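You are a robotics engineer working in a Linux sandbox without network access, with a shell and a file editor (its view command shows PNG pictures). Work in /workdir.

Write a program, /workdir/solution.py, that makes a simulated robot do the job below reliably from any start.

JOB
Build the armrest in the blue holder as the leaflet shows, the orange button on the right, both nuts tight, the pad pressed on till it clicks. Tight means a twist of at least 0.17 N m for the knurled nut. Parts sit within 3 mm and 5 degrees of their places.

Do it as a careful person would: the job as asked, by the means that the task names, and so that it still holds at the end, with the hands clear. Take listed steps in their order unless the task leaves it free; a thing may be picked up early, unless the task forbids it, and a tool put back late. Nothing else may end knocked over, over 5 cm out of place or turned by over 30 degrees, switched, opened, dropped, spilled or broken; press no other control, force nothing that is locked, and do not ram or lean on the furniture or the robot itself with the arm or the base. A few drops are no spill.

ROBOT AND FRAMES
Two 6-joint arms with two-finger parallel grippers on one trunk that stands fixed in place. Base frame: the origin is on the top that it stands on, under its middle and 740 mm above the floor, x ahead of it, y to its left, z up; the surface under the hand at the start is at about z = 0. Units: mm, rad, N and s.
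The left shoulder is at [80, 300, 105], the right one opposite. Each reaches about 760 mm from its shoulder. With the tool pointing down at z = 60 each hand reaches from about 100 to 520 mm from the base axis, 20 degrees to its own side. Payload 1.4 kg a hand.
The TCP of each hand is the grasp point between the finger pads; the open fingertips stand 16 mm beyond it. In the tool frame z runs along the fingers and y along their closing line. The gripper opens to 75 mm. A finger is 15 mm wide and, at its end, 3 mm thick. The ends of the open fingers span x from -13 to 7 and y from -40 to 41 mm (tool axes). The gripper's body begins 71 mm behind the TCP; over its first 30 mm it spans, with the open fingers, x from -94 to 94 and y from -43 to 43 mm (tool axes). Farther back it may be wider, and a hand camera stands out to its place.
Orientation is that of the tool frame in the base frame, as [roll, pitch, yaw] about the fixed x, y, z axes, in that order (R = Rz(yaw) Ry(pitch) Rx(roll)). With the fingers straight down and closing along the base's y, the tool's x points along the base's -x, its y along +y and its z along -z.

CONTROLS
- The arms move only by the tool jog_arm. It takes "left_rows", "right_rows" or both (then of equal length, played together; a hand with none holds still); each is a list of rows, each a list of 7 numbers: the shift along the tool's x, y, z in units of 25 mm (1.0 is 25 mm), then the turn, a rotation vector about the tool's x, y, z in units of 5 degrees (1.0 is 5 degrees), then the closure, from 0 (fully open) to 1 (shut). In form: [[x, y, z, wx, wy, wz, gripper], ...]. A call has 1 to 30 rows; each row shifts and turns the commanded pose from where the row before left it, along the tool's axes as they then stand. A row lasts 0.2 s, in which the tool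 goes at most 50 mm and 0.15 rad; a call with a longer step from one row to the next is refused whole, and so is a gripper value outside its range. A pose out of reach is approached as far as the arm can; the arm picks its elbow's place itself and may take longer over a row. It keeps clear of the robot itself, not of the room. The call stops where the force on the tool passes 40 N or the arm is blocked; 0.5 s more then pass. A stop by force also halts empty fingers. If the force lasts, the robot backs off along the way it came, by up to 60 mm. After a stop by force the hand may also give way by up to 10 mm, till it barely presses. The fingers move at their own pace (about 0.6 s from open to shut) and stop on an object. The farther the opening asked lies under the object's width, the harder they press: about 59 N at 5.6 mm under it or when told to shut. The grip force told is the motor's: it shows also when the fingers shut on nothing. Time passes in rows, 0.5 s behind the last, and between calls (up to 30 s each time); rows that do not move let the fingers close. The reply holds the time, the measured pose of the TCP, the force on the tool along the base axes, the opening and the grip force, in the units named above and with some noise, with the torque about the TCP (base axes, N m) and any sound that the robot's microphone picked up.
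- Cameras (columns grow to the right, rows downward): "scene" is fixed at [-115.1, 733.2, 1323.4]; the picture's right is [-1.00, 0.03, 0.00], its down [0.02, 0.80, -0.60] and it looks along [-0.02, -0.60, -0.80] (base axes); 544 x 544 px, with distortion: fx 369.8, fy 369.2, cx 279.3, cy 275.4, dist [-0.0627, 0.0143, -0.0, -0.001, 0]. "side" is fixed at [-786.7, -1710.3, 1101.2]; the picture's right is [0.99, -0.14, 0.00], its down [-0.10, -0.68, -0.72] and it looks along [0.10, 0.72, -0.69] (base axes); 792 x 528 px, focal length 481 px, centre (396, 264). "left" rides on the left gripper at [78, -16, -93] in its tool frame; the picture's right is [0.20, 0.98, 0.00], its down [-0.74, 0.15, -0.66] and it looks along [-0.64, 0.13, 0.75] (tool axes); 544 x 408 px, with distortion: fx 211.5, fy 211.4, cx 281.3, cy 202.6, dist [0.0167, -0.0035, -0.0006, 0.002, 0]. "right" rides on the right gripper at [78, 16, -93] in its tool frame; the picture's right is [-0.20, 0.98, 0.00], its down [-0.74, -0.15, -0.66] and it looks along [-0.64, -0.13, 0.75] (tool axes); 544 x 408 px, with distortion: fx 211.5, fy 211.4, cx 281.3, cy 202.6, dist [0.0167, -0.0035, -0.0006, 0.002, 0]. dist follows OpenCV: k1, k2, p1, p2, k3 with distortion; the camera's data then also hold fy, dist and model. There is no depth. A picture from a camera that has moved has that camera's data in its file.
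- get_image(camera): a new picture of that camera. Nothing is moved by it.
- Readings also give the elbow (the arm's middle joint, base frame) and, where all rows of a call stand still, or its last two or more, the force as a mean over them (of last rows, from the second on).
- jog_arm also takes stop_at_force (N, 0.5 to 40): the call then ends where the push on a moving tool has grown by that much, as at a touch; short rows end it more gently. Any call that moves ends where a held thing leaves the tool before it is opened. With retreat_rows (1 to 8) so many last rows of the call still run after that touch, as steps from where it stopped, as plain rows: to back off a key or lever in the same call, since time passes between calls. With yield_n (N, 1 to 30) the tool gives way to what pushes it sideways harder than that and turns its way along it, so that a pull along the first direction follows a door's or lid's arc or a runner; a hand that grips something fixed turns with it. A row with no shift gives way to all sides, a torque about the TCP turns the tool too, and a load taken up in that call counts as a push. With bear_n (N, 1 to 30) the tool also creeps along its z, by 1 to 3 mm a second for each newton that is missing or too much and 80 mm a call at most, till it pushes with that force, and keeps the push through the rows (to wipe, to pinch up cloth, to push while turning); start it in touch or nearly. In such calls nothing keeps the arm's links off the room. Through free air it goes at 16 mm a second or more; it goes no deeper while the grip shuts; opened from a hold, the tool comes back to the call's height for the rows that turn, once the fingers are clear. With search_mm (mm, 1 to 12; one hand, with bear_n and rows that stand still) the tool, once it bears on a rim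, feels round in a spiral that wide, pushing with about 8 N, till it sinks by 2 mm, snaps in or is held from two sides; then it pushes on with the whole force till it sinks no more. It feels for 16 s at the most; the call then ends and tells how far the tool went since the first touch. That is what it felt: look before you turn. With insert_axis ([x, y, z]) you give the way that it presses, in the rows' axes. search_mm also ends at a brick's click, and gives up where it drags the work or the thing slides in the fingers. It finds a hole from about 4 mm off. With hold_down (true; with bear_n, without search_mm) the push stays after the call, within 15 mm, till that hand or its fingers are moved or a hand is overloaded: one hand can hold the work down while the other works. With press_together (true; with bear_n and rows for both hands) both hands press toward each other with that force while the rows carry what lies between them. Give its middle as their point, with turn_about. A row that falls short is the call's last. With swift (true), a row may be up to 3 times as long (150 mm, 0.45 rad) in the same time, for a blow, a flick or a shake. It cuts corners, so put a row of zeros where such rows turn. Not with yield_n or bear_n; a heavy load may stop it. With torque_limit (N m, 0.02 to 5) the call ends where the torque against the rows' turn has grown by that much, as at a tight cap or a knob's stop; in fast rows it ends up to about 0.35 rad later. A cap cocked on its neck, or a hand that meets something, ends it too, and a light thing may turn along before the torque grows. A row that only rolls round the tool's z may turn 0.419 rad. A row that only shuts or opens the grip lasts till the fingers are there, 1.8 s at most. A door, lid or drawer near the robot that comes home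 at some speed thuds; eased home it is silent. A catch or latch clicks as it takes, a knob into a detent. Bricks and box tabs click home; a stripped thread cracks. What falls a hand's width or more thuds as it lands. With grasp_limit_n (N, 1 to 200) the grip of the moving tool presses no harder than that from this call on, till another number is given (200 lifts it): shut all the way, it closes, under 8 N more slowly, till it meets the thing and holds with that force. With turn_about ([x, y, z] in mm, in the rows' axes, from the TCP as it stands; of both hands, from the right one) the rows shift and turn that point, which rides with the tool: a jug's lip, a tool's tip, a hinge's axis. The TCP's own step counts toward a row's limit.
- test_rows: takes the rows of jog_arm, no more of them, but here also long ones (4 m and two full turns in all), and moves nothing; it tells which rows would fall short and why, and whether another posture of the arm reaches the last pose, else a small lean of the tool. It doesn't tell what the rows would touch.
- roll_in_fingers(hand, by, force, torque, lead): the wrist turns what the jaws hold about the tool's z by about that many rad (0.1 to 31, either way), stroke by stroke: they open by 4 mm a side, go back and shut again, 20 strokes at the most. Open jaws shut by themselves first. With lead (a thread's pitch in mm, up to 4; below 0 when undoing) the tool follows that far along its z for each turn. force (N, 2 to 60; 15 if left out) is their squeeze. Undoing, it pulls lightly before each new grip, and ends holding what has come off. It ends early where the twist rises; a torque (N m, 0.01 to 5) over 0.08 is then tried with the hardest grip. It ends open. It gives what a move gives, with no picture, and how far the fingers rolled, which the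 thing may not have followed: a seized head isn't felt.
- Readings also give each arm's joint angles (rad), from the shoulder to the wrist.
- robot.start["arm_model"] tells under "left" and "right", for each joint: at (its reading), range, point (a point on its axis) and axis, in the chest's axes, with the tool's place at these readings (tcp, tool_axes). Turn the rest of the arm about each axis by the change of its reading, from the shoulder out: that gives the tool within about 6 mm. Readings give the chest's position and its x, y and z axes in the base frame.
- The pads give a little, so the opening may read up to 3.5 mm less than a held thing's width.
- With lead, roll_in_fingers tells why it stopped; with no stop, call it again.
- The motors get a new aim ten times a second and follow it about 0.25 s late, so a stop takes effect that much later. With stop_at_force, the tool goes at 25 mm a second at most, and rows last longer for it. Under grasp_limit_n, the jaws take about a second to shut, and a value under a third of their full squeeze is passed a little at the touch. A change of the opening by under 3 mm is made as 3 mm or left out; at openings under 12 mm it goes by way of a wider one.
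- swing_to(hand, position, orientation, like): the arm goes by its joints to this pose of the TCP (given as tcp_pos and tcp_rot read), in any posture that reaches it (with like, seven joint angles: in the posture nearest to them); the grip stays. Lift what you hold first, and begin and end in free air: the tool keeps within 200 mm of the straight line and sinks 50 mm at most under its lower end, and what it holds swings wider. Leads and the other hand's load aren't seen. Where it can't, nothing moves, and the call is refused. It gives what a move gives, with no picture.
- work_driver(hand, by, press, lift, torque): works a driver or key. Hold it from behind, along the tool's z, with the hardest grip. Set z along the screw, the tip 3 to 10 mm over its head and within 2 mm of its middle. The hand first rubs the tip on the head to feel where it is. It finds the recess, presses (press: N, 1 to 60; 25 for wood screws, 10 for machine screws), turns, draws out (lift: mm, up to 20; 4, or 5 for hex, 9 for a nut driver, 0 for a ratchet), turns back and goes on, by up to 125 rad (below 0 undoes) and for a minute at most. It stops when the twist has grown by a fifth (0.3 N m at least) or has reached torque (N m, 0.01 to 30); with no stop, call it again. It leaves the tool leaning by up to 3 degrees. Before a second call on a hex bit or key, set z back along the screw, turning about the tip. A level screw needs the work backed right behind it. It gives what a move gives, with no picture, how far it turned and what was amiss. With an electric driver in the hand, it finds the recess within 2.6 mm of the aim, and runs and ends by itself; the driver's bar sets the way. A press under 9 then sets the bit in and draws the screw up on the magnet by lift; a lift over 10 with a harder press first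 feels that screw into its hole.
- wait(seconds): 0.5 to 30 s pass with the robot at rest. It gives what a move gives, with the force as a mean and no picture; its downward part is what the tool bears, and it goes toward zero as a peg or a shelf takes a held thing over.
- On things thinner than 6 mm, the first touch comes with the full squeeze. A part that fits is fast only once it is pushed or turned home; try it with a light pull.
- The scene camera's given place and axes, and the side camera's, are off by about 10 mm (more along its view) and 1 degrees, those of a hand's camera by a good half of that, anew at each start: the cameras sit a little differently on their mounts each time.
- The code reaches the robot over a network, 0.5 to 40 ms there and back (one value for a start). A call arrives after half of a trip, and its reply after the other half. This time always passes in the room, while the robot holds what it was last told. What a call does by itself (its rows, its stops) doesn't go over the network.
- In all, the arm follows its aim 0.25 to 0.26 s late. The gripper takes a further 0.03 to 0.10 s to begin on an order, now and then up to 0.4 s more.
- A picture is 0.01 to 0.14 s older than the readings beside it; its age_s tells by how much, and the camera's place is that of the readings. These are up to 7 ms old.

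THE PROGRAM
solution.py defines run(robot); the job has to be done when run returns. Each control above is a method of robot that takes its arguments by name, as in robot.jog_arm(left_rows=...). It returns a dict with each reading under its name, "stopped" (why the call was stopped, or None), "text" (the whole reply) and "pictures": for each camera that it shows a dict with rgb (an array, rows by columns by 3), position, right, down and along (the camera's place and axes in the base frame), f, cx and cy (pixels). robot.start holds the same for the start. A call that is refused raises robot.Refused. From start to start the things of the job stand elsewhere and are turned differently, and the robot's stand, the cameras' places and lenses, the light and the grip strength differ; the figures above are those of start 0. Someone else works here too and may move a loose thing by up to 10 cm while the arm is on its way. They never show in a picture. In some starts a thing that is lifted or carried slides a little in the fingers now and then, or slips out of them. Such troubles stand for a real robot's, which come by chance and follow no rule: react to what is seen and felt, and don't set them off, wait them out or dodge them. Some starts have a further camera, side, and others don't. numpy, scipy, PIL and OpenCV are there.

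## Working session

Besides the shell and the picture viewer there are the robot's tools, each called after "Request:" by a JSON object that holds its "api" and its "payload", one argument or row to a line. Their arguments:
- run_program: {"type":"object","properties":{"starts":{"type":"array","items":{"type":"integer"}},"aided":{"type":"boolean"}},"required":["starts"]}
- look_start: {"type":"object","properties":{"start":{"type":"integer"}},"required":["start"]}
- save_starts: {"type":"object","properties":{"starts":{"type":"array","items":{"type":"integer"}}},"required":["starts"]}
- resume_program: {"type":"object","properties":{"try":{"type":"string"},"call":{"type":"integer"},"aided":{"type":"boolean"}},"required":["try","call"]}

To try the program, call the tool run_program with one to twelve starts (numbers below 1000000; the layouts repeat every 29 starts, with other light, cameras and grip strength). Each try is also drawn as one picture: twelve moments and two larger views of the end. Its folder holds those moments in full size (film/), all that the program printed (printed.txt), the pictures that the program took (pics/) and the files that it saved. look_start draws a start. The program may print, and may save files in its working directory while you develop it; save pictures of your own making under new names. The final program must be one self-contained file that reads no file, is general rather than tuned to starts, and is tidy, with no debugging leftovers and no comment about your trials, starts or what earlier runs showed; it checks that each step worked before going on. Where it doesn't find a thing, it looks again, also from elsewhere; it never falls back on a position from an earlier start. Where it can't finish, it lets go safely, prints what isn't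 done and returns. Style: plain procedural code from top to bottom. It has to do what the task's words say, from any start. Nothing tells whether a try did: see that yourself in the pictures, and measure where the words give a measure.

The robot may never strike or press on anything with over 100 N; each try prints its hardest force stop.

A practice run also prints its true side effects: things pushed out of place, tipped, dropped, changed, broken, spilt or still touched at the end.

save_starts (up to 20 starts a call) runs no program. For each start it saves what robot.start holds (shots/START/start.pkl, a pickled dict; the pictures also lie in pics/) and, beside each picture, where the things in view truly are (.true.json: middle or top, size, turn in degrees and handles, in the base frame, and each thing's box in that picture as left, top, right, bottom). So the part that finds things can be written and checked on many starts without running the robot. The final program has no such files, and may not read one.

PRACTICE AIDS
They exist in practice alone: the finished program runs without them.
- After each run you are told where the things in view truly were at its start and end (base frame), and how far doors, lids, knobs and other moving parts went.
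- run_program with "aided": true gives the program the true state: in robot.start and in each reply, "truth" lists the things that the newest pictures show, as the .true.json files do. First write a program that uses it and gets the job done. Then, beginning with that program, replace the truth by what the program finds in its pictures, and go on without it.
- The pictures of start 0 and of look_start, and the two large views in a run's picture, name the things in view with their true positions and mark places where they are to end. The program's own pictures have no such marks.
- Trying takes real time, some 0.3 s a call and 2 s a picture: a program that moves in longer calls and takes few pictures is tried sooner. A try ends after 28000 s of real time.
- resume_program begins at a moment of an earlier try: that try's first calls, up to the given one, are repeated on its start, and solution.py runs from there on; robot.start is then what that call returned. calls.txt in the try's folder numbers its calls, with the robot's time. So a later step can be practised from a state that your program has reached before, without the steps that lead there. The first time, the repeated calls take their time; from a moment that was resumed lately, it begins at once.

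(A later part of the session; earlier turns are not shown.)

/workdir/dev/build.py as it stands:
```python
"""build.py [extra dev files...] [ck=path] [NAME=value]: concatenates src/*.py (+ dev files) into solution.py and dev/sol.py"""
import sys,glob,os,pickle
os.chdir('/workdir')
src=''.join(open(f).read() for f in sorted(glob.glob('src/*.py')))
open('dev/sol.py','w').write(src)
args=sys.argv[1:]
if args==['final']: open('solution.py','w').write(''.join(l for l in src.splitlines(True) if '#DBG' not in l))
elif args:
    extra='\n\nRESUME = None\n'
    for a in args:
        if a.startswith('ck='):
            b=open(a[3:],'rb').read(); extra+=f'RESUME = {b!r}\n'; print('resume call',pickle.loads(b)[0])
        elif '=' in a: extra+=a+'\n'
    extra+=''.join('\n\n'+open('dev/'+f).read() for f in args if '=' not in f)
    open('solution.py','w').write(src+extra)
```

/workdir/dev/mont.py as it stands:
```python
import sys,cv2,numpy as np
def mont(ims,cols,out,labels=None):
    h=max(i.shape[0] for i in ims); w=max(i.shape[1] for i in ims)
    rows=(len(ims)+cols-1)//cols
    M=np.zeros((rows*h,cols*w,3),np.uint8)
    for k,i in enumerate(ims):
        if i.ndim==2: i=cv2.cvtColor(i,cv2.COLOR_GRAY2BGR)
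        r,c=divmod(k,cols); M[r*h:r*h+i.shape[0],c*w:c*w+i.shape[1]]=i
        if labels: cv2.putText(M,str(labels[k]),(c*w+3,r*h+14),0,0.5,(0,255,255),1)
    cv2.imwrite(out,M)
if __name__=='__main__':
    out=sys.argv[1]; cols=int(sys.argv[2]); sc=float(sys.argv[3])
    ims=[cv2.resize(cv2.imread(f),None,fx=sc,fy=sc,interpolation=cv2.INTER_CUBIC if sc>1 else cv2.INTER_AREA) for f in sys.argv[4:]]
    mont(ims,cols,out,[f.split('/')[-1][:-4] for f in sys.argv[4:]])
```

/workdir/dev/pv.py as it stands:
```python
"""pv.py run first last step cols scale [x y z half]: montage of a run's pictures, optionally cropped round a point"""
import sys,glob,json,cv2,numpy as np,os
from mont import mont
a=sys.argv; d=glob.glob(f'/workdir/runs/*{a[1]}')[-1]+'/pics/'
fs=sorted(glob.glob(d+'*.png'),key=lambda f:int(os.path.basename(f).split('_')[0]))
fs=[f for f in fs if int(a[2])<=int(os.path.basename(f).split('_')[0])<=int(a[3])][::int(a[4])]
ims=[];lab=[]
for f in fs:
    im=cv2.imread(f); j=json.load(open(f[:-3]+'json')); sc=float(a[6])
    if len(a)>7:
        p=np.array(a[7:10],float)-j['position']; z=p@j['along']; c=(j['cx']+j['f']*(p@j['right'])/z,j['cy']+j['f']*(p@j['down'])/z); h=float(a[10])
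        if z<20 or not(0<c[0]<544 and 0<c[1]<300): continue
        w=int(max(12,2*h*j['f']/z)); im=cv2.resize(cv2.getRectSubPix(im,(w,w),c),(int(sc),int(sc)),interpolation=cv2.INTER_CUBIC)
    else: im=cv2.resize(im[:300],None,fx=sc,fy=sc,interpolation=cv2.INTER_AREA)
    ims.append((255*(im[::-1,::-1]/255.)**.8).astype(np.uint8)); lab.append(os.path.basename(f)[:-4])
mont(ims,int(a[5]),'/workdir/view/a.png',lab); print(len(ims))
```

Request:
{"api": "run_program", "payload": {
  "starts": [204,213,214,215,216,217,218,219,220,221]
}}

```text
start 204: the program ran to its end; ended at 781 s after 420 calls; force stops 0; side effects: none; picture: runs/060_start204/film.png
truly, at the start (base frame, mm): arm bracket middle [228.0, 346.0, 83.0], turned 124.0 degrees; guide sleeve middle [259.0, 172.0, 20.0], turned 137.0 degrees; arm column middle [442.0, 8.0, 68.0], turned -101.0 degrees; height button middle [282.0, -87.0, 19.0], turned -18.0 degrees; head cover middle [345.0, -235.0, 13.0], turned -100.0 degrees; arm pad middle [449.0, -210.0, 16.0], turned -95.0 degrees; column stand middle [366.0, 300.0, 16.0], turned -90.0 degrees; fittings board middle [256.0, -230.0, 6.0], turned -90.0 degrees; leaflet middle [607.0, -246.0, 133.0], turned -91.0 degrees
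truly, at the end (base frame, mm): arm bracket middle [335.0, 0.0, 95.0], turned -90.0 degrees; guide sleeve middle [277.0, 0.0, 80.0], turned 89.0 degrees; arm column middle [461.0, 200.0, 60.0], turned -61.0 degrees; height button middle [299.0, -401.0, 19.0], turned -79.0 degrees; button spring middle [275.0, 103.0, 6.0], turned 84.0 degrees; head cover middle [345.0, -235.0, 13.0], turned -100.0 degrees; knurled nut middle [165.0, -157.0, 6.0], turned -122.0 degrees; arm pad middle [449.0, -210.0, 16.0], turned -95.0 degrees; column stand middle [366.0, 300.0, 16.0], turned -90.0 degrees; fittings board middle [256.0, -230.0, 6.0], turned -90.0 degrees
Trying again: the bracket keeps sliding in the fingers.
Done: the bracket.
Done: the sleeve.
Trying again: the column is not where it was.
Stopped because the column is nowhere to be seen. Not done: column, button, spring, cover, first nut, second nut, pad.

start 213: the program ran to its end; ended at 1424 s after 767 calls; force stops 0; side effects: none; picture: runs/060_start213/film.png
truly, at the start (base frame, mm): arm bracket middle [192.0, 388.0, 83.0], turned 98.0 degrees; guide sleeve middle [197.0, 104.0, 20.0], turned -34.0 degrees; arm column middle [444.0, 402.0, 68.0], turned -55.0 degrees; height button middle [315.0, -2.0, 19.0], turned -130.0 degrees; head cover middle [460.0, 199.0, 13.0], turned 99.0 degrees; knurled nut middle [416.0, 10.0, 6.0], turned 132.0 degrees; knurled nut middle [332.0, -150.0, 6.0], turned 46.0 degrees; arm pad middle [406.0, -143.0, 16.0], turned -88.0 degrees; column stand middle [360.0, 353.0, 16.0], turned -97.0 degrees; leaflet middle [603.0, -244.0, 133.0], turned -87.0 degrees; fittings board middle [256.0, -130.0, 6.0], turned -90.0 degrees
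truly, at the end (base frame, mm): arm bracket middle [335.0, 100.0, 95.0], turned -91.0 degrees; guide sleeve middle [276.0, 100.0, 80.0], turned -90.0 degrees; arm column middle [276.0, 100.0, 168.0], turned -91.0 degrees; height button middle [275.0, 54.0, 198.0], turned 21.0 degrees; head cover middle [276.0, 101.0, 211.0], turned 89.0 degrees; knurled nut middle [275.0, 25.0, 229.0], turned 150.0 degrees; arm pad middle [276.0, 101.0, 233.0], turned -92.0 degrees; column stand middle [360.0, 353.0, 16.0], turned -97.0 degrees; fittings board middle [256.0, -130.0, 6.0], turned -90.0 degrees
Done: the bracket.
Done: the sleeve.
Done: the column.
Done: the button.
Done: the spring.
Done: the cover.
Done: the first nut.
Done: the second nut.
Done: the pad.

start 214: the program ran to its end; ended at 1853 s after 963 calls; force stops 0; side effects: none; picture: runs/060_start214/film.png
truly, at the start (base frame, mm): arm bracket middle [243.0, 259.0, 83.0], turned 164.0 degrees; guide sleeve middle [125.0, 4.0, 20.0], turned 30.0 degrees; arm column middle [585.0, 395.0, 18.0], turned 128.0 degrees; height button middle [99.0, -54.0, 19.0], turned 100.0 degrees; head cover middle [340.0, -240.0, 13.0], turned -89.0 degrees; arm pad middle [423.0, -187.0, 16.0], turned -92.0 degrees; column stand middle [470.0, 244.0, 16.0], turned -63.0 degrees; fittings board middle [260.0, -230.0, 6.0], turned -87.0 degrees; leaflet middle [600.0, -209.0, 133.0], turned -88.0 degrees
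truly, at the end (base frame, mm): arm bracket middle [335.0, 0.0, 95.0], turned -91.0 degrees; guide sleeve middle [276.0, 0.0, 80.0], turned -90.0 degrees; arm column middle [277.0, 0.0, 168.0], turned -91.0 degrees; head cover middle [277.0, 0.0, 211.0], turned -91.0 degrees; arm pad middle [277.0, 0.0, 233.0], turned -91.0 degrees; fittings board middle [262.0, -228.0, 6.0], turned -86.0 degrees
Done: the bracket.
Done: the sleeve.
Done: the column.
Done: the button.
Done: the spring.
Done: the cover.
Trying again: the first nut has slipped out of the fingers.
The first nut has slid down its stud and is turned over.
Done: the first nut.
Done: the second nut.
Done: the pad.

start 215: the program ran to its end; ended at 1569 s after 798 calls; force stops 0; side effects: none; picture: runs/060_start215/film.png
truly, at the start (base frame, mm): arm bracket middle [511.0, -4.0, 83.0], turned 123.0 degrees; guide sleeve middle [209.0, 59.0, 20.0], turned 72.0 degrees; arm column middle [294.0, 125.0, 18.0], turned 116.0 degrees; height button middle [361.0, -196.0, 19.0], turned -9.0 degrees; head cover middle [343.0, -348.0, 13.0], turned -84.0 degrees; knurled nut middle [166.0, -181.0, 6.0], turned -99.0 degrees; knurled nut middle [145.0, -315.0, 6.0], turned 173.0 degrees; arm pad middle [447.0, -247.0, 16.0], turned 96.0 degrees; fittings board middle [256.0, -280.0, 6.0], turned -90.0 degrees; column stand middle [425.0, 134.0, 16.0], turned -70.0 degrees; leaflet middle [616.0, -311.0, 133.0], turned -93.0 degrees
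truly, at the end (base frame, mm): arm bracket middle [335.0, -50.0, 95.0], turned -91.0 degrees; guide sleeve middle [276.0, -50.0, 80.0], turned 90.0 degrees; arm column middle [277.0, -50.0, 168.0], turned -91.0 degrees; height button middle [277.0, -97.0, 198.0], turned 6.0 degrees; head cover middle [277.0, -50.0, 211.0], turned 89.0 degrees; arm pad middle [277.0, -50.0, 233.0], turned 89.0 degrees; fittings board middle [255.0, -282.0, 6.0], turned -90.0 degrees
Done: the bracket.
Done: the sleeve.
Trying again: the column has slipped out of the fingers.
Done: the column.
Done: the button.
Done: the spring.
Done: the cover.
Done: the first nut.
Done: the second nut.
Done: the pad.

start 216: the program ran to its end; ended at 1495 s after 806 calls; force stops 0; side effects: none; picture: runs/060_start216/film.png
truly, at the start (base frame, mm): arm bracket middle [467.0, 136.0, 83.0], turned 167.0 degrees; guide sleeve middle [202.0, 196.0, 20.0], turned -27.0 degrees; arm column middle [564.0, 459.0, 18.0], turned -41.0 degrees; height button middle [395.0, 41.0, 19.0], turned 173.0 degrees; head cover middle [288.0, -124.0, 13.0], turned -99.0 degrees; arm pad middle [423.0, -124.0, 16.0], turned 88.0 degrees; column stand middle [443.0, 355.0, 16.0], turned -63.0 degrees; leaflet middle [591.0, -157.0, 133.0], turned -91.0 degrees; fittings board middle [166.0, -45.0, 6.0], turned -112.0 degrees
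truly, at the end (base frame, mm): arm bracket middle [334.0, 100.0, 95.0], turned -91.0 degrees; guide sleeve middle [276.0, 100.0, 80.0], turned 90.0 degrees; arm column middle [276.0, 100.0, 168.0], turned -91.0 degrees; height button middle [276.0, 53.0, 198.0], turned -156.0 degrees; head cover middle [276.0, 100.0, 211.0], turned -91.0 degrees; arm pad middle [276.0, 100.0, 233.0], turned 89.0 degrees; column stand middle [443.0, 355.0, 16.0], turned -63.0 degrees
Done: the bracket.
Done: the sleeve.
Done: the column.
Done: the button.
Done: the spring.
Done: the cover.
Done: the first nut.
Done: the second nut.
Done: the pad.

start 217: the program ran to its end; ended at 1388 s after 775 calls; force stops 0; side effects: none; picture: runs/060_start217/film.png
truly, at the start (base frame, mm): arm bracket middle [151.0, 97.0, 83.0], turned -145.0 degrees; guide sleeve middle [215.0, 334.0, 20.0], turned 159.0 degrees; arm column middle [432.0, 365.0, 68.0], turned -169.0 degrees; height button middle [249.0, -86.0, 27.0], turned 7.0 degrees; button spring middle [459.0, 114.0, 6.0], turned 86.0 degrees; head cover middle [328.0, -193.0, 13.0], turned -92.0 degrees; arm pad middle [439.0, -130.0, 16.0], turned -81.0 degrees; column stand middle [347.0, 424.0, 16.0], turned -98.0 degrees; fittings board middle [241.0, -144.0, 6.0], turned -93.0 degrees; leaflet middle [624.0, -151.0, 133.0], turned -91.0 degrees
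truly, at the end (base frame, mm): arm bracket middle [334.0, 100.0, 95.0], turned -91.0 degrees; guide sleeve middle [276.0, 100.0, 80.0], turned 90.0 degrees; arm column middle [276.0, 100.0, 168.0], turned -91.0 degrees; height button middle [275.0, 52.0, 198.0], turned 80.0 degrees; head cover middle [276.0, 99.0, 211.0], turned -92.0 degrees; arm pad middle [276.0, 99.0, 233.0], turned -91.0 degrees; column stand middle [347.0, 424.0, 16.0], turned -98.0 degrees; fittings board middle [240.0, -143.0, 6.0], turned -94.0 degrees
Done: the bracket.
Done: the sleeve.
Done: the column.
Done: the button.
Done: the spring.
Done: the cover.
Done: the first nut.
Done: the second nut.
Done: the pad.

start 218: the program ran to its end; ended at 1286 s after 722 calls; force stops 0; side effects: none; picture: runs/060_start218/film.png
truly, at the start (base frame, mm): arm bracket middle [134.0, 65.0, 83.0], turned -44.0 degrees; guide sleeve middle [324.0, 217.0, 20.0], turned 139.0 degrees; arm column middle [468.0, 210.0, 68.0], turned -44.0 degrees; height button middle [234.0, -52.0, 27.0], turned 59.0 degrees; head cover middle [334.0, -147.0, 13.0], turned 81.0 degrees; knurled nut middle [215.0, -182.0, 14.0], turned 148.0 degrees; knurled nut middle [175.0, -359.0, 6.0], turned -105.0 degrees; arm pad middle [439.0, -181.0, 16.0], turned -100.0 degrees; column stand middle [366.0, 350.0, 16.0], turned -90.0 degrees; leaflet middle [616.0, -248.0, 133.0], turned -94.0 degrees; fittings board middle [240.0, -152.0, 6.0], turned -96.0 degrees
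truly, at the end (base frame, mm): arm bracket middle [334.0, 50.0, 95.0], turned -91.0 degrees; guide sleeve middle [276.0, 50.0, 80.0], turned 89.0 degrees; arm column middle [276.0, 50.0, 168.0], turned -91.0 degrees; height button middle [275.0, 3.0, 198.0], turned 135.0 degrees; head cover middle [276.0, 51.0, 211.0], turned 89.0 degrees; knurled nut middle [278.0, 125.0, 229.0], turned 162.0 degrees; arm pad middle [276.0, 51.0, 233.0], turned -91.0 degrees; column stand middle [366.0, 350.0, 16.0], turned -90.0 degrees; fittings board middle [240.0, -153.0, 6.0], turned -96.0 degrees
Done: the bracket.
Done: the sleeve.
Done: the column.
Done: the button.
Done: the spring.
Done: the cover.
Done: the first nut.
Done: the second nut.
Done: the pad.

start 219: the program ran to its end; ended at 1374 s after 729 calls; force stops 0; side effects: none; picture: runs/060_start219/film.png
truly, at the start (base frame, mm): arm bracket middle [474.0, 86.0, 83.0], turned -97.0 degrees; guide sleeve middle [287.0, 319.0, 20.0], turned -150.0 degrees; arm column middle [351.0, 180.0, 68.0], turned 7.0 degrees; height button middle [156.0, -129.0, 19.0], turned -145.0 degrees; head cover middle [345.0, -301.0, 13.0], turned -94.0 degrees; knurled nut middle [325.0, -461.0, 6.0], turned -112.0 degrees; arm pad middle [446.0, -268.0, 16.0], turned -79.0 degrees; fittings board middle [252.0, -274.0, 6.0], turned -102.0 degrees; column stand middle [261.0, 157.0, 16.0], turned -86.0 degrees; leaflet middle [615.0, -397.0, 133.0], turned -89.0 degrees
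truly, at the end (base frame, mm): arm bracket middle [335.0, -50.0, 95.0], turned -91.0 degrees; guide sleeve middle [276.0, -50.0, 80.0], turned -90.0 degrees; arm column middle [276.0, -50.0, 168.0], turned -91.0 degrees; height button middle [275.0, -96.0, 198.0], turned -92.0 degrees; head cover middle [276.0, -50.0, 211.0], turned -91.0 degrees; arm pad middle [276.0, -50.0, 233.0], turned -91.0 degrees; fittings board middle [252.0, -274.0, 6.0], turned -102.0 degrees; column stand middle [261.0, 157.0, 16.0], turned -86.0 degrees
Done: the bracket.
Done: the sleeve.
Done: the column.
Done: the button.
Done: the spring.
Done: the cover.
Done: the first nut.
Done: the second nut.
Done: the pad.

start 220: the program ran to its end; ended at 1894 s after 944 calls; force stops 0; side effects: none; picture: runs/060_start220/film.png
truly, at the start (base frame, mm): arm bracket middle [45.0, 114.0, 83.0], turned 173.0 degrees; guide sleeve middle [288.0, 195.0, 20.0], turned -147.0 degrees; arm column middle [388.0, 146.0, 68.0], turned -67.0 degrees; height button middle [232.0, -83.0, 19.0], turned -32.0 degrees; head cover middle [183.0, -292.0, 13.0], turned -95.0 degrees; knurled nut middle [337.0, -226.0, 6.0], turned -26.0 degrees; knurled nut middle [330.0, -278.0, 6.0], turned 141.0 degrees; arm pad middle [404.0, -173.0, 16.0], turned -91.0 degrees; column stand middle [366.0, 300.0, 16.0], turned -90.0 degrees; fittings board middle [256.0, -230.0, 6.0], turned -90.0 degrees; leaflet middle [603.0, -351.0, 133.0], turned -95.0 degrees
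truly, at the end (base frame, mm): arm bracket middle [335.0, 0.0, 95.0], turned -91.0 degrees; guide sleeve middle [276.0, 0.0, 80.0], turned -90.0 degrees; arm column middle [276.0, 0.0, 168.0], turned -92.0 degrees; height button middle [275.0, -47.0, 198.0], turned 55.0 degrees; head cover middle [276.0, 0.0, 211.0], turned -92.0 degrees; knurled nut middle [274.0, -75.0, 229.0], turned -68.0 degrees; knurled nut middle [279.0, 75.0, 229.0], turned -124.0 degrees; arm pad middle [276.0, 0.0, 233.0], turned -92.0 degrees; fittings board middle [256.0, -230.0, 6.0], turned -90.0 degrees; column stand middle [366.0, 300.0, 16.0], turned -90.0 degrees
Done: the bracket.
Done: the sleeve.
Done: the column.
Done: the button.
Done: the spring.
Trying again: the cover is not where it was.
Done: the cover.
Trying again: the first nut has slipped out of the fingers.
The first nut has slid down its stud and is turned over.
Trying again: the left arm was stopped on its way.
Trying again: the first nut has slipped out of the fingers.
Done: the first nut.
Done: the second nut.
Done: the pad.

start 221: the program ran to its end; ended at 1842 s after 935 calls; force stops 0; side effects: none; picture: runs/060_start221/film.png
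truly, at the start (base frame, mm): arm bracket middle [155.0, 9.0, 83.0], turned 75.0 degrees; guide sleeve middle [224.0, 145.0, 20.0], turned 80.0 degrees; arm column middle [339.0, -64.0, 18.0], turned 171.0 degrees; height button middle [267.0, -291.0, 19.0], turned -102.0 degrees; button spring middle [395.0, -286.0, 6.0], turned 131.0 degrees; head cover middle [331.0, -413.0, 13.0], turned -90.0 degrees; knurled nut middle [172.0, -405.0, 6.0], turned -48.0 degrees; knurled nut middle [250.0, -557.0, 6.0], turned -102.0 degrees; arm pad middle [440.0, -477.0, 16.0], turned -97.0 degrees; fittings board middle [256.0, -430.0, 6.0], turned -90.0 degrees; column stand middle [362.0, 79.0, 16.0], turned -118.0 degrees; leaflet middle [607.0, -512.0, 133.0], turned -92.0 degrees
truly, at the end (base frame, mm): arm bracket middle [335.0, -200.0, 95.0], turned -91.0 degrees; guide sleeve middle [276.0, -199.0, 80.0], turned 89.0 degrees; arm column middle [276.0, -199.0, 168.0], turned -92.0 degrees; height button middle [276.0, -246.0, 198.0], turned -89.0 degrees; head cover middle [276.0, -199.0, 211.0], turned 89.0 degrees; knurled nut middle [274.0, -274.0, 229.0], turned -60.0 degrees; knurled nut middle [278.0, -124.0, 229.0], turned -24.0 degrees; arm pad middle [276.0, -199.0, 233.0], turned 89.0 degrees; fittings board middle [256.0, -430.0, 6.0], turned -90.0 degrees
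Done: the bracket.
Done: the sleeve.
Done: the column.
Done: the button.
Done: the spring.
Done: the cover.
Done: the first nut.
Done: the second nut.
Done: the pad.
```

```bash
cd /workdir; ls runs/060_start204/film; ls runs/060_start204/pics | grep png | tr '\n' ' '; cat runs/060_start204/printed.txt
```

```text
00_0s.png
01_25s.png
02_50s.png
03_77s.png
04_136s.png
05_190s.png
06_243s.png
07_308s.png
08_399s.png
09_499s.png
10_636s.png
11_781s.png
000_left.png 000_right.png 000_scene.png 000_side.png 007_left.png 009_left.png 011_left.png 014_left.png 016_left.png 018_left.png 021_left.png 023_left.png 026_left.png 028_left.png 030_left.png 033_left.png 036_left.png 040_right.png 042_right.png 044_right.png 047_right.png 049_right.png 051_right.png 054_right.png 056_right.png 059_right.png 061_right.png 063_right.png 066_right.png 069_right.png 073_left.png 076_left.png 078_left.png 080_left.png 084_right.png 087_right.png 089_right.png 091_right.png 096_left.png 098_left.png 102_left.png 106_right.png 108_right.png 111_right.png 114_right.png 116_right.png 120_right.png 123_right.png 132_left.png 134_left.png 136_left.png 139_left.png 141_left.png 145_left.png 149_left.png 151_left.png 153_left.png 155_left.png 156_left.png 159_left.png 161_left.png 163_left.png 165_left.png 176_left.png 179_left.png 181_left.png 185_right.png 187_right.png 193_right.png 195_right.png 197_right.png 199_left.png 202_left.png 204_right.png 205_left.png 207_right.png 208_left.png 210_right.png 211_left.png 213_right.png 214_left.png 216_right.png 217_left.png 219_right.png 220_left.png 222_right.png 223_left.png 225_right.png 226_left.png 228_right.png 229_left.png 233_left.png 234_right.png 238_left.png 240_left.png 242_left.png 247_right.png 249_right.png 253_right.png 255_right.png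 257_right.png 259_left.png 261_right.png 262_left.png 265_right.png 266_left.png 268_right.png 269_left.png 271_right.png 272_left.png 274_right.png 275_left.png 277_right.png 278_left.png 280_right.png 281_left.png 283_right.png 284_left.png 286_right.png 287_left.png 289_right.png 290_left.png 294_left.png 295_right.png 299_left.png 301_left.png 303_left.png 305_left.png 307_left.png 309_left.png 312_left.png 314_left.png 317_right.png 319_right.png 321_right.png 323_right.png 325_right.png 329_left.png 331_left.png 333_left.png 335_left.png 337_left.png 339_left.png 341_left.png 343_left.png 347_right.png 349_right.png 351_right.png 353_right.png 355_right.png 357_right.png 359_right.png 361_right.png 365_left.png 367_left.png 369_left.png 371_left.png 373_left.png 375_left.png 377_left.png 379_left.png 381_left.png 384_left.png 387_right.png 389_right.png 391_right.png 393_right.png 395_right.png 397_right.png 399_right.png 401_right.png 403_right.png 405_right.png 409_left.png 411_left.png 413_left.png 415_left.png 417_left.png 419_left.png 421_left.png 423_left.png 425_left.png 427_left.png 429_left.png 432_left.png 434_left.png 437_right.png 439_right.png 441_right.png 443_right.png 445_right.png 447_right.png 449_right.png 451_right.png 453_right.png 456_right.png 458_right.png 460_right.png 462_right.png Trying again: the bracket keeps sliding in the fingers.
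Done: the bracket.
Done: the sleeve.
Trying again: the column is not where it was.
Stopped because the column is nowhere to be seen. Not done: column, button, spring, cover, first nut, second nut, pad.
```

View /workdir/runs/060_start204/film.png

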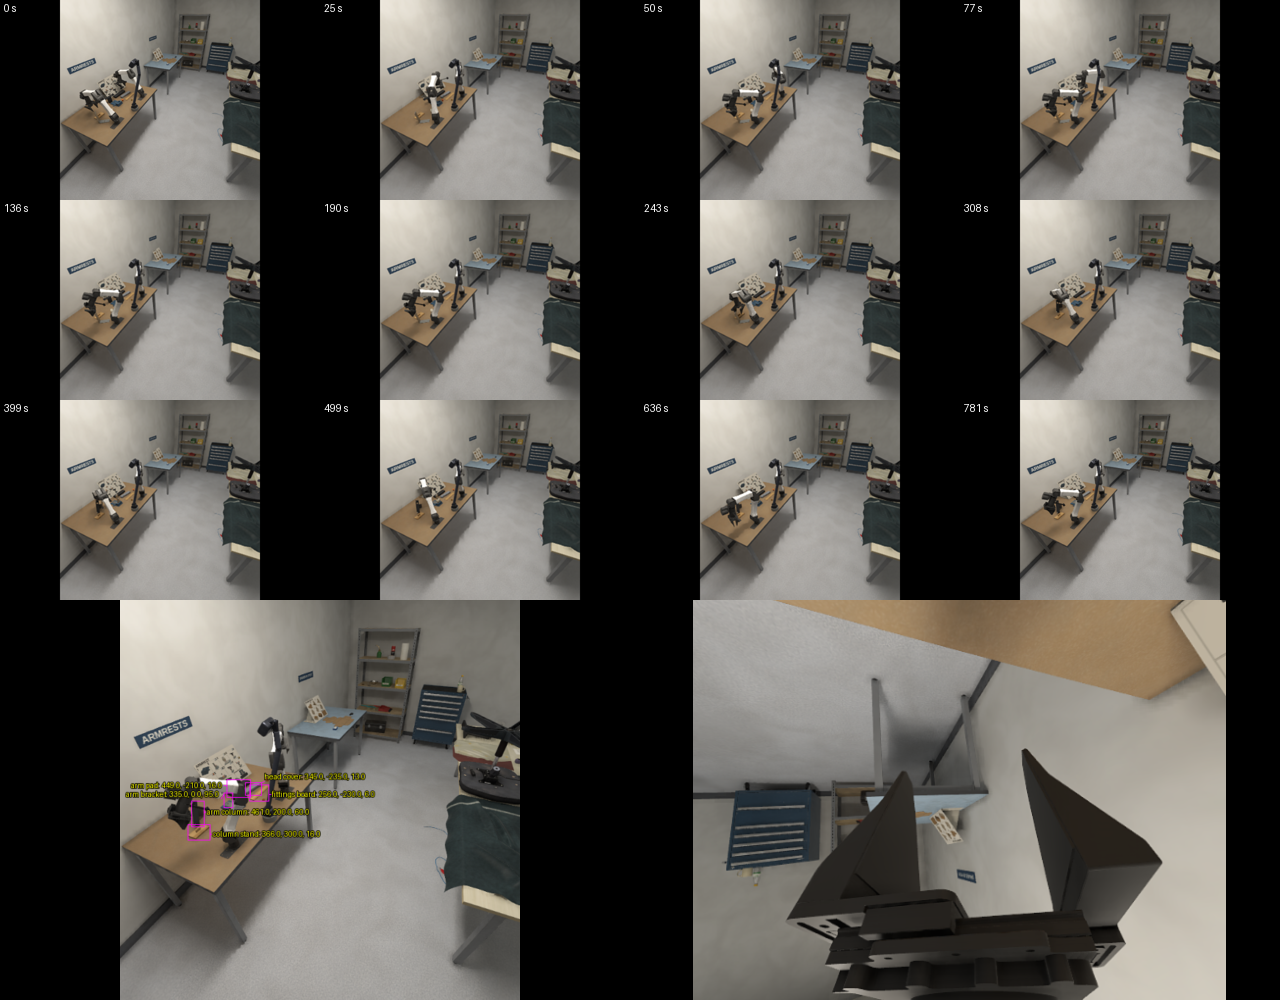

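```bash
cd /workdir/dev; python pv.py 060_start204 130 335 1 8 200 455 150 50 190
```

```text
56
```

View /workdir/view/a.png

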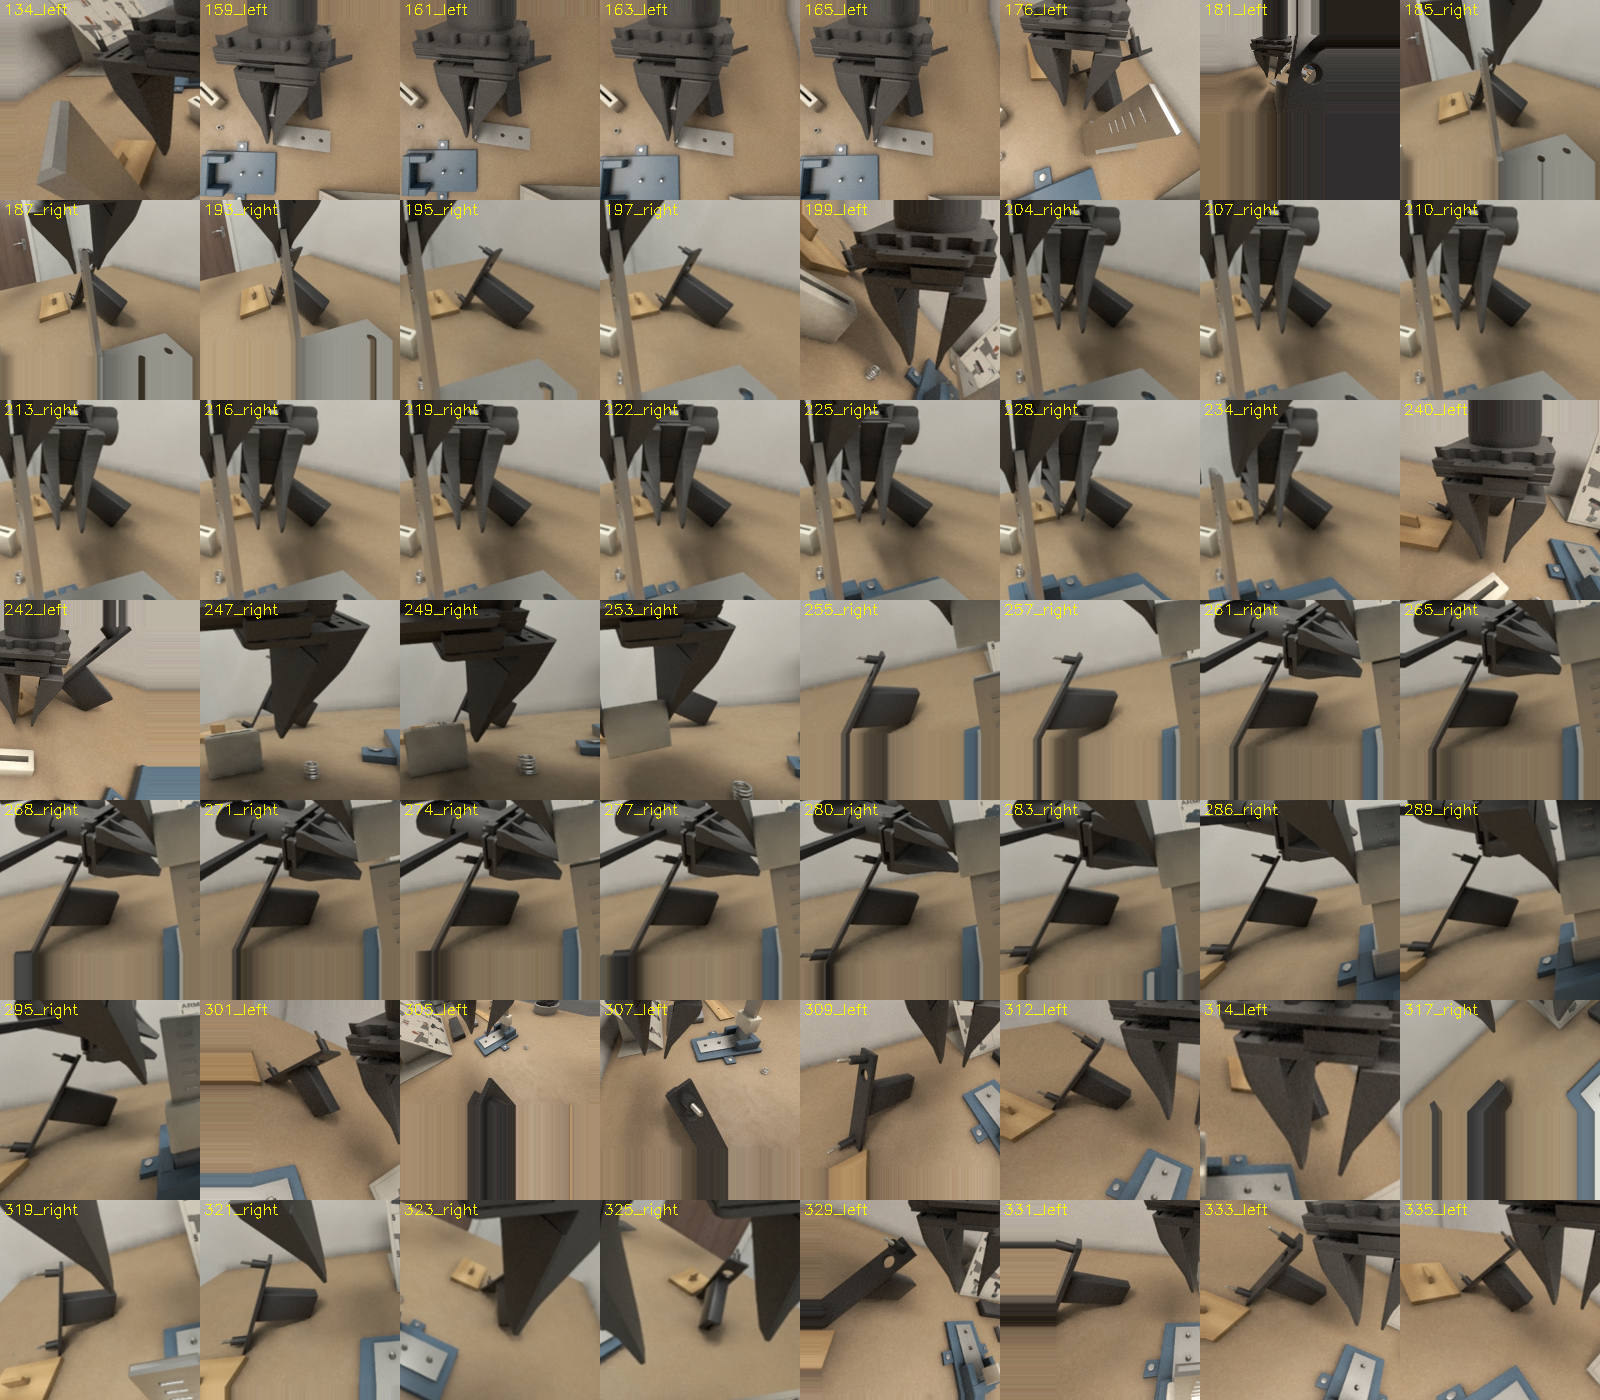

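```bash
cd /workdir/dev; python pv.py 060_start204 96 181 1 5 0.6; sed -n 75,165p ../runs/060_start204/calls.txt | tr '\n' ';'; cat ../src/b_shapes.py | sed -n 55,89p
```

```text
28
75 166.3 s jog_arm;76 167.0 s jog_arm;77 171.1 s jog_arm;78 171.1 s get_image;79 172.7 s jog_arm;80 172.7 s get_image;81 179.8 s jog_arm;82 181.8 s jog_arm;83 181.9 s get_image;84 189.9 s jog_arm;85 194.3 s jog_arm;86 194.3 s get_image;87 196.9 s jog_arm;88 197.0 s get_image;89 203.5 s jog_arm;90 203.5 s get_image;91 215.6 s jog_arm;92 215.6 s get_image;93 217.4 s jog_arm;94 217.4 s get_image;95 218.8 s jog_arm;96 219.8 s jog_arm;97 221.7 s jog_arm;98 221.7 s get_image;99 227.0 s jog_arm;100 227.1 s get_image;101 228.6 s jog_arm;102 230.2 s jog_arm;103 231.3 s jog_arm;104 232.3 s jog_arm;105 234.0 s jog_arm;106 237.2 s jog_arm;107 243.5 s jog_arm;108 243.5 s get_image;109 245.5 s jog_arm;110 245.5 s get_image;111 249.6 s jog_arm;112 249.6 s get_image;113 261.7 s jog_arm;114 261.8 s get_image;115 263.6 s jog_arm;116 263.7 s get_image;117 265.1 s jog_arm;118 266.0 s jog_arm;119 267.9 s jog_arm;120 268.0 s get_image;121 275.1 s jog_arm;122 276.6 s jog_arm;123 276.6 s get_image;124 278.9 s jog_arm;125 279.0 s get_image;126 281.3 s jog_arm;127 281.3 s get_image;128 283.4 s jog_arm;129 283.4 s get_image;130 284.1 s get_image;131 291.8 s jog_arm;132 291.8 s get_image;133 294.0 s jog_arm;134 294.0 s get_image;135 297.1 s jog_arm;136 297.2 s get_image;137 299.6 s jog_arm;138 299.7 s get_image;139 302.8 s jog_arm;140 305.4 s jog_arm;141 307.9 s jog_arm;142 310.5 s jog_arm;143 314.9 s jog_arm;144 316.2 s jog_arm;145 317.1 s jog_arm;146 318.7 s jog_arm;147 321.8 s jog_arm;148 321.8 s get_image;149 327.3 s jog_arm;150 327.3 s get_image;151 330.5 s jog_arm;152 330.6 s get_image;153 344.4 s jog_arm;154 350.8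 s jog_arm;155 350.9 s get_image;156 352.4 s jog_arm;157 352.5 s get_image;158 353.8 s jog_arm;159 355.0 s jog_arm;160 356.3 s jog_arm;161 357.3 s jog_arm;162 359.2 s jog_arm;163 359.2 s get_image;164 362.6 s jog_arm;165 362.6 s get_image;
def depth(pieces, points):
    """How far the points lie outside the nearest convex piece (below zero: inside)."""
    return np.min([(points @ planes[:, :-1].T + planes[:, -1]).max(-1) for planes in pieces], 0)


def shape(*pieces, rims=(), spacing=5., edges_above=-np.inf, tilts=(), leans=(), centre=None, coiled=False,
          shiny=False, deck=0., **traits):
    """A solid of convex pieces, with points along its edges and along the rims of its holes."""
    solids, edges = zip(*map(facets, pieces))
    edges = sum(edges, [])
    for rim, side in rims:
        edges += [(a, b, side, side) for a, b in zip(rim, np.roll(rim, 1, 0))]
    rows = []
    for a, b, n1, n2 in edges:
        count = max(1, round(norm(b - a) / spacing))
        rows += [(a + (b - a) * (i + .5) / count, unit(b - a), n1, n2, np.full(3, norm(b - a) / count))
                 for i in range(count)]
    at, along, n1, n2, length = np.array(rows).transpose(1, 0, 2)
    on_rim = (n1 == n2).all(1)
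    angles = (np.arange(8)[:, None, None] + .5) * np.pi / 4
    buried = (depth(solids, at + .4 * (np.cos(angles) * n1 + np.sin(angles) * np.cross(along, n1))) < 0).sum(0)
    sharp = on_rim | ((n1 * n2).sum(1) < .82)
    keep = (on_rim | np.where(sharp, (buried != 4) & (buried < 8), buried <= 4)) & (at[:, 2] > edges_above)
    corners = np.vstack(pieces)
    middle = (corners.min(0) + corners.max(0)) / 2
    outline = np.vstack([corners, at[keep]])
    outline = outline[np.unique((outline / 12).round(), axis=0, return_index=True)[1]]
    rests = [turn(axis, angle * DEG) for axis, angle in [(0, 0), *tilts, *leans]]
    rests = [frame(-np.r_[(R @ middle)[:2], (corners @ R[2]).min()], R) for R in rests]
    return SimpleNamespace(
        pieces=solids, corners=corners, outline=outline, middle=middle, reach=norm(corners - middle).max(),
        centre=middle if centre is None else np.array(centre, float), coiled=coiled, shiny=shiny, deck=deck,
        rests=rests[:1 + len(tilts)], leans=rests[1 + len(tilts):], at=at[keep], along=along[keep], n1=n1[keep],
        n2=n2[keep], sharp=sharp[keep] & (not coiled), length=length[keep, 0], on_rim=on_rim[keep], **traits)
```

View /workdir/view/a.png

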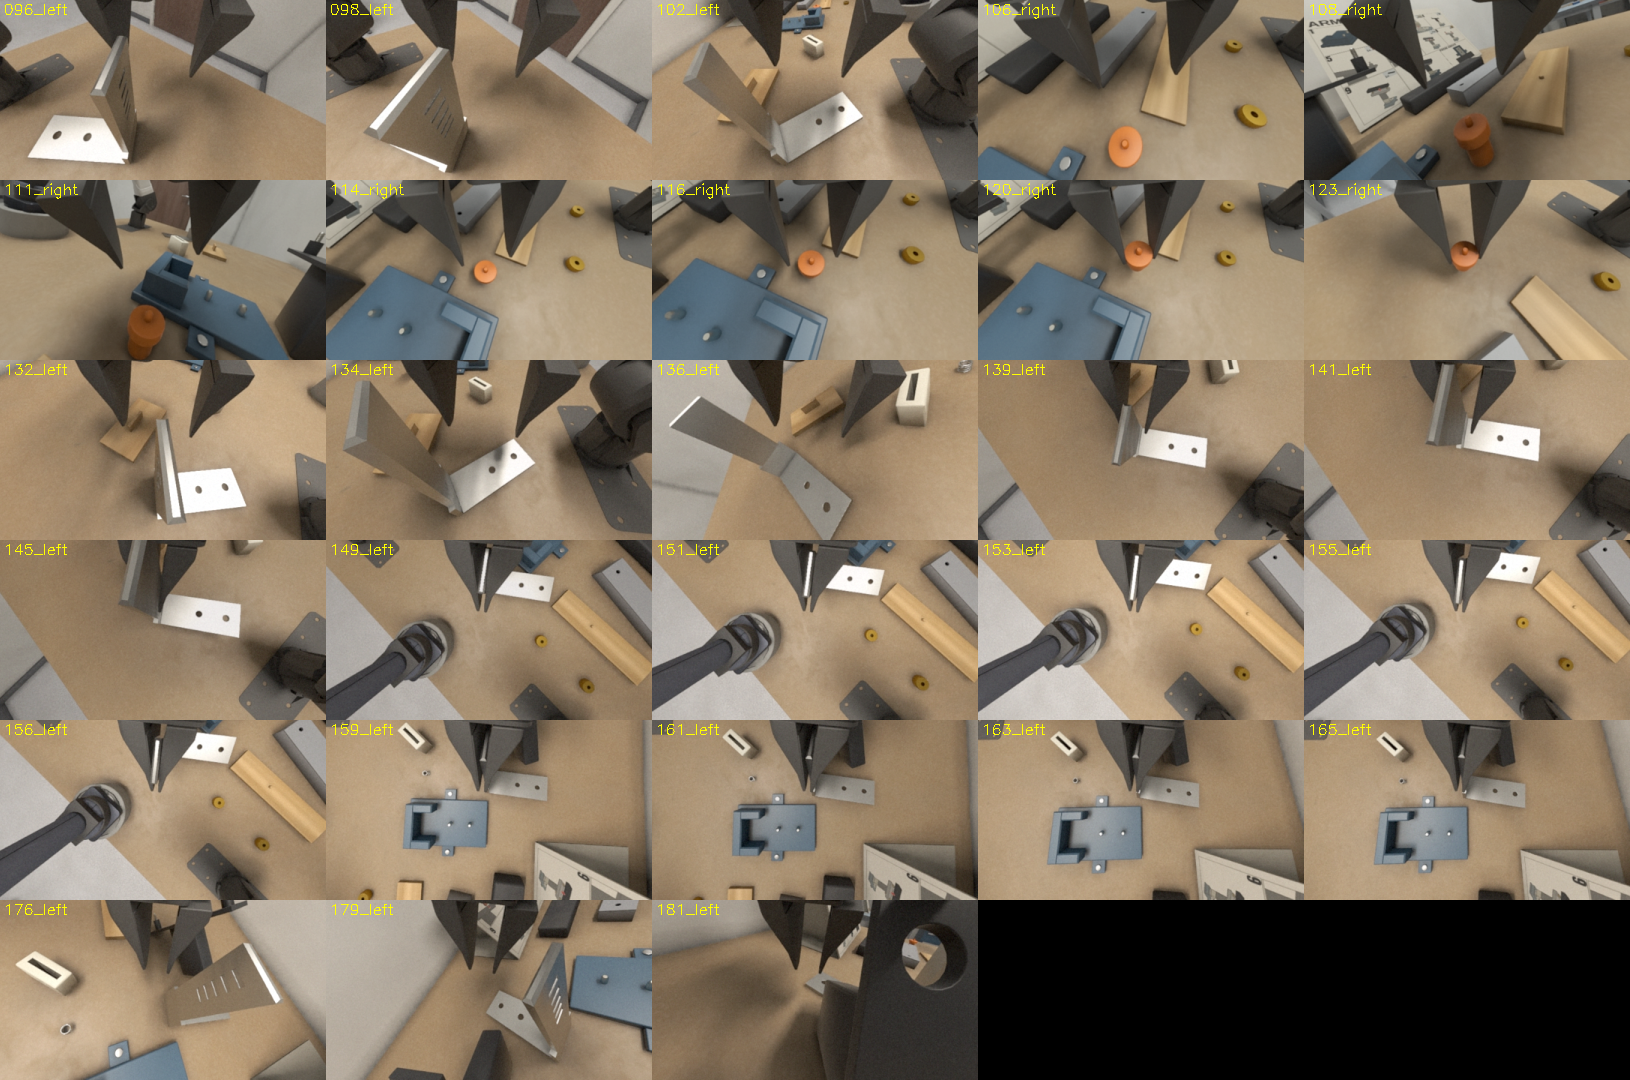

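```bash
cd /workdir; export OPENBLAS_NUM_THREADS=1; sed -n 205,369p src/e_see.py; python dev/build.py lib.py spy.py x_job.py 'UNTIL="sleeve"'
```

```text
        best, (least, next_least) = unlike.argmin(1), np.partition(unlike, 1, 1)[:, :2].T
        good = (least < .55 * next_least) & (unlike.argmin(0)[best] == np.arange(len(a))) & (norm(a - b[best]) > .02)
        if good.sum() > 5:
            ties.append((first, second, a[good], b[best[good]]))
    return ties


def ray_misses(first, second, a, b):
    """By how many pixels the rays of two cameras miss each other, and how that changes with a twist of the first."""
    (a, moment_a), (b, moment_b) = [(rays @ T[:3, :3].T, np.cross(T[:3, 3], rays @ T[:3, :3].T))
                                    for rays, T in ((a, first.pose), (b, second.pose))]
    base = second.pose[:3, 3] - first.pose[:3, 3]
    scale = first.lens[0, 0] / np.sqrt((np.cross(base, a) ** 2 + np.cross(base, b) ** 2).sum(1) + 400)
    change = np.c_[np.cross(a, b), np.cross(a, moment_b) + np.cross(moment_a, b)]
    return -(a * moment_b + b * moment_a).sum(1) * scale, change * scale[:, None]


def fit(shots, things, spreads, reaches=(8, 5, 3, 2, 2), drift=(.7, .15), ties=None, blind=.01):
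    """Moves the things' edge models onto the pictures; spreads tell how far (mm, degrees) each pose may be off.

    A thing's size in a picture tells its distance to within blind mm. With ties, the arms are calibrated as well.
    """
    calibrate = ties is not None
    stances = list({id(s): s for shot in shots for s in shot.stances.values()}.values())
    blocks = {id(item): slice(6 * i, 6 * i + 6) for i, item in enumerate(list(things) + stances)}
    count = 6 * len(blocks)
    error_blocks = {hand: slice(count + 30 * i, count + 30 * i + 30) for i, hand in enumerate(HANDS)}
    units = np.repeat((1, DEG), 3)
    stiffness = np.concatenate([np.multiply(s, units) for s in spreads] + [np.repeat(drift, 3) * units] * len(stances)
                               + [ERROR_SPREAD] * 2 * calibrate) ** -2.
    guesses, drifts = [thing.pose for thing in things], [stance.drift * (not calibrate) for stance in stances]
    pairs = [(shot, thing) for shot in shots
             for thing in list(things) + (fingers(shot.stances[shot.hand]) if calibrate else [])]

    def tool_motion(stance):
        M = np.zeros((6, len(stiffness)))
        M[:, blocks[id(stance)]] = about(stance.pose[:3, 3])
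        if calibrate:
            J = jacobian(stance.hand, stance.q, np.zeros(3))
            load = own_weight(stance.hand, stance.motors, stance.burden)
            M[:, error_blocks[stance.hand]] = np.hstack([J, J * load, J * stance.way, 0 * J, about(FOOT[stance.hand])])
        return M

    def camera_motion(shot):
        M = tool_motion(shot.stances[shot.hand])
        if calibrate:
            M[:, error_blocks[shot.hand]][:, MOUNT] = about(shot.pose[:3, 3], shot.stances[shot.hand].pose[:3, :3])
        return M

    def add(offsets, J, M, weight, sight=np.zeros(3)):
        width = max(reach / 2, 1.)
        weight, nearing = weight / (1 + (offsets / width) ** 2) ** 2 / width, J[:, :3] @ sight
        weighted = J.T * weight
        weighted -= np.outer(weighted @ nearing, weight * nearing) / (weight @ nearing ** 2 + blind ** -2)
        H[:] += M.T @ (weighted @ J) @ M
        b[:] += M.T @ (weighted @ offsets)

    for round_number, reach in enumerate(reaches):
        cameras = {id(shot): camera_motion(place_shot(shot)) for shot in shots}
        if round_number in (0, len(reaches) - 2):
            edges = [visible_edges(shot, thing)[0] for shot, thing in pairs]
        H = np.diag(stiffness)
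        b = -stiffness * np.concatenate([gap(guess, thing.pose) for guess, thing in zip(guesses, things)]
                                        + [stance.drift - usual for usual, stance in zip(drifts, stances)]
                                        + [state.arms[hand].errors - USUAL_ERRORS for hand in HANDS] * calibrate)
        for tie in ties or ():
            add(*ray_misses(*tie), cameras[id(tie[0])] - cameras[id(tie[1])], .3)
        for (shot, thing), index in zip(pairs, edges):
            if len(index) < 4:
                continue
            parent = shot.stances.get(thing.hand)
            M = (tool_motion(parent) if parent else 0) - cameras[id(shot)]
            if id(thing) in blocks:
                axes = parent.pose[:3, :3] if parent else np.eye(3)
                M[:, blocks[id(thing)]] = about(pose_in(shot, thing)[:3, 3], axes)
            match = match_edges(shot, thing, index, reach)
            add(match.offset, np.c_[match.pull, np.cross(match.points, match.pull)], M,
                match.size * match.belief * (1 if id(thing) in blocks else .3),
                unit(match.points.mean(0) - shot.pose[:3, 3]))
        step = np.linalg.solve(H, b)
        for thing in things:
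            thing.pose = nudged(thing.pose, step[blocks[id(thing)]])
        for stance in stances:
            stance.drift = stance.drift + step[blocks[id(stance)]]
        for hand in HANDS * calibrate:
            state.arms[hand].errors = state.arms[hand].errors + step[error_blocks[hand]]
    for shot in shots:
        place_shot(shot)


def edge_maps(shot, blur):
    """For eight directions, how much more of an edge runs across them at each pixel than round about."""
    if blur not in shot.maps:
        dx, dy = (slope / (shot.tones[..., :1] + 60) for slope in slopes_of(shot))
        xx, xy, yy = (dx * dx).sum(-1), (dx * dy).sum(-1), (dy * dy).sum(-1)
        direction = np.arctan2(2 * xy, xx - yy)
        belief = (xx + yy) / (xx + yy + .028 ** 2)
        maps = [belief * np.cos(direction - np.float32(k * np.pi / 4)).clip(0) ** 2 for k in range(8)]
        maps = [cv2.GaussianBlur(m, (0, 0), blur) - cv2.GaussianBlur(m, (0, 0), 3 * blur) for m in maps]
        shot.maps[blur] = (np.array(maps) * 100 * blur).round().clip(-127, 127).astype(np.int8)
    return shot.maps[blur]


def edge_scores(shot, thing, index, poses, blur):
    """How well those edge points of the thing meet the picture's edges, for each of many poses."""
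    shape, parent = thing.shape, shot.stances[thing.hand].pose if thing.hand else np.eye(4)
    pixels, seen = project(shot, carry(parent @ poses, shape.at[index]))
    along = project(shot, carry(parent @ poses, shape.at[index] + shape.along[index]))[0] - pixels
    sector = np.round(np.arctan2(along[..., 0], -along[..., 1]) * 8 / np.pi).astype(int) % 8
    column, row = np.moveaxis(np.round(pixels).astype(int) * seen[..., None], -1, 0)
    sizes = np.minimum(norm(along) * shape.length[index], 6)
    return (edge_maps(shot, blur)[sector, row, column] * seen * sizes).sum(-1)


def evolve(poses, pivot, spread, scores):
    """Scatters poses about a point of the shape, ever more finely round the best; returns the best and its score."""
    for score, (count, share, kept) in zip(scores, ((1500, 1, 25), (400, .25, 8), (400, .08, 1))):
        parents = poses[np.arange(count) % len(poses)]
        scatter = state.rng.normal(size=(count, 6)) * spread * np.repeat((1, DEG), 3) * share
        at = parents[:, :3, :3] @ pivot + parents[:, :3, 3]
        changes = frame(at + scatter[:, :3], Rotation.from_rotvec(scatter[:, 3:]).as_matrix())
        poses = np.vstack([poses, changes @ shifted(parents, -at)])
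        merits = score(poses)
        poses = poses[np.argsort(-merits)[:kept]]
    return poses[0], merits.max()


def comb(shots, thing, spread):
    """Leaves the thing at that pose round its own whose edges match best."""
    edges = [visible_edges(shot, thing)[0] for shot in shots]
    edges = [index[::len(index) // 90 + 1] for index in edges]
    pivot = inverse(thing.pose)[:3, 3] if thing.hand else thing.shape.middle

    def score(poses, blur):
        return sum(edge_scores(shot, thing, index, poses, blur) for shot, index in zip(shots, edges))

    thing.pose = evolve(thing.pose[None], pivot, spread, [partial(score, blur=blur) for blur in (3.5, 1.8, 1.)])[0]


def align(shot, things, span=7.):
    """Shifts the camera, or the other hand if that holds them, by up to span until the things match best."""
    sight = unit(carry(pose_in(shot, things[0]), things[0].shape.middle) - shot.pose[:3, 3])
    across = unit(np.cross(sight, shot.pose[:3, 1]))
    steps = np.stack(np.meshgrid(*[np.linspace(-1, 1, 17)] * 2, np.linspace(-.7, .7, 5)), -1).reshape(-1, 3)
    shifts, score = span * steps @ np.array([across, np.cross(sight, across), sight]), 0
    for thing in things:
        index, axes = visible_edges(shot, thing)[0], shot.stances[thing.hand].pose[:3, :3] if thing.hand else np.eye(3)
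        stride = len(index) // 200 + 1
        score += stride * edge_scores(shot, thing, index[::stride], shifted(thing.pose, shifts @ axes), 1.4)
    best = shifts[((score.clip(0) + 200) / (3 + norm(steps) ** 2)).argmax()]
    stance = shot.stances[things[0].hand or shot.hand]
    stance.drift = stance.drift + np.r_[best if things[0].hand else -best, 0, 0, 0]
    place_shot(shot)


def recover(shots, thing, spread, wide_spread, guesses, good):
    """Fits one thing; while the pictures bear that out poorly, combs round other guesses. Keeps the best support."""
    fit(shots, [thing], [spread])
    best = support(shots, thing)[0], thing.pose
    for guess, enough in zip(guesses, [good] * 2 + [good - .15] * len(guesses)):
        if best[0] < enough:
            thing.pose = guess
            comb(shots, thing, wide_spread)
            fit(shots, [thing], [spread], reaches=(4, 3, 2, 2))
            shown, length = support(shots, thing)
```

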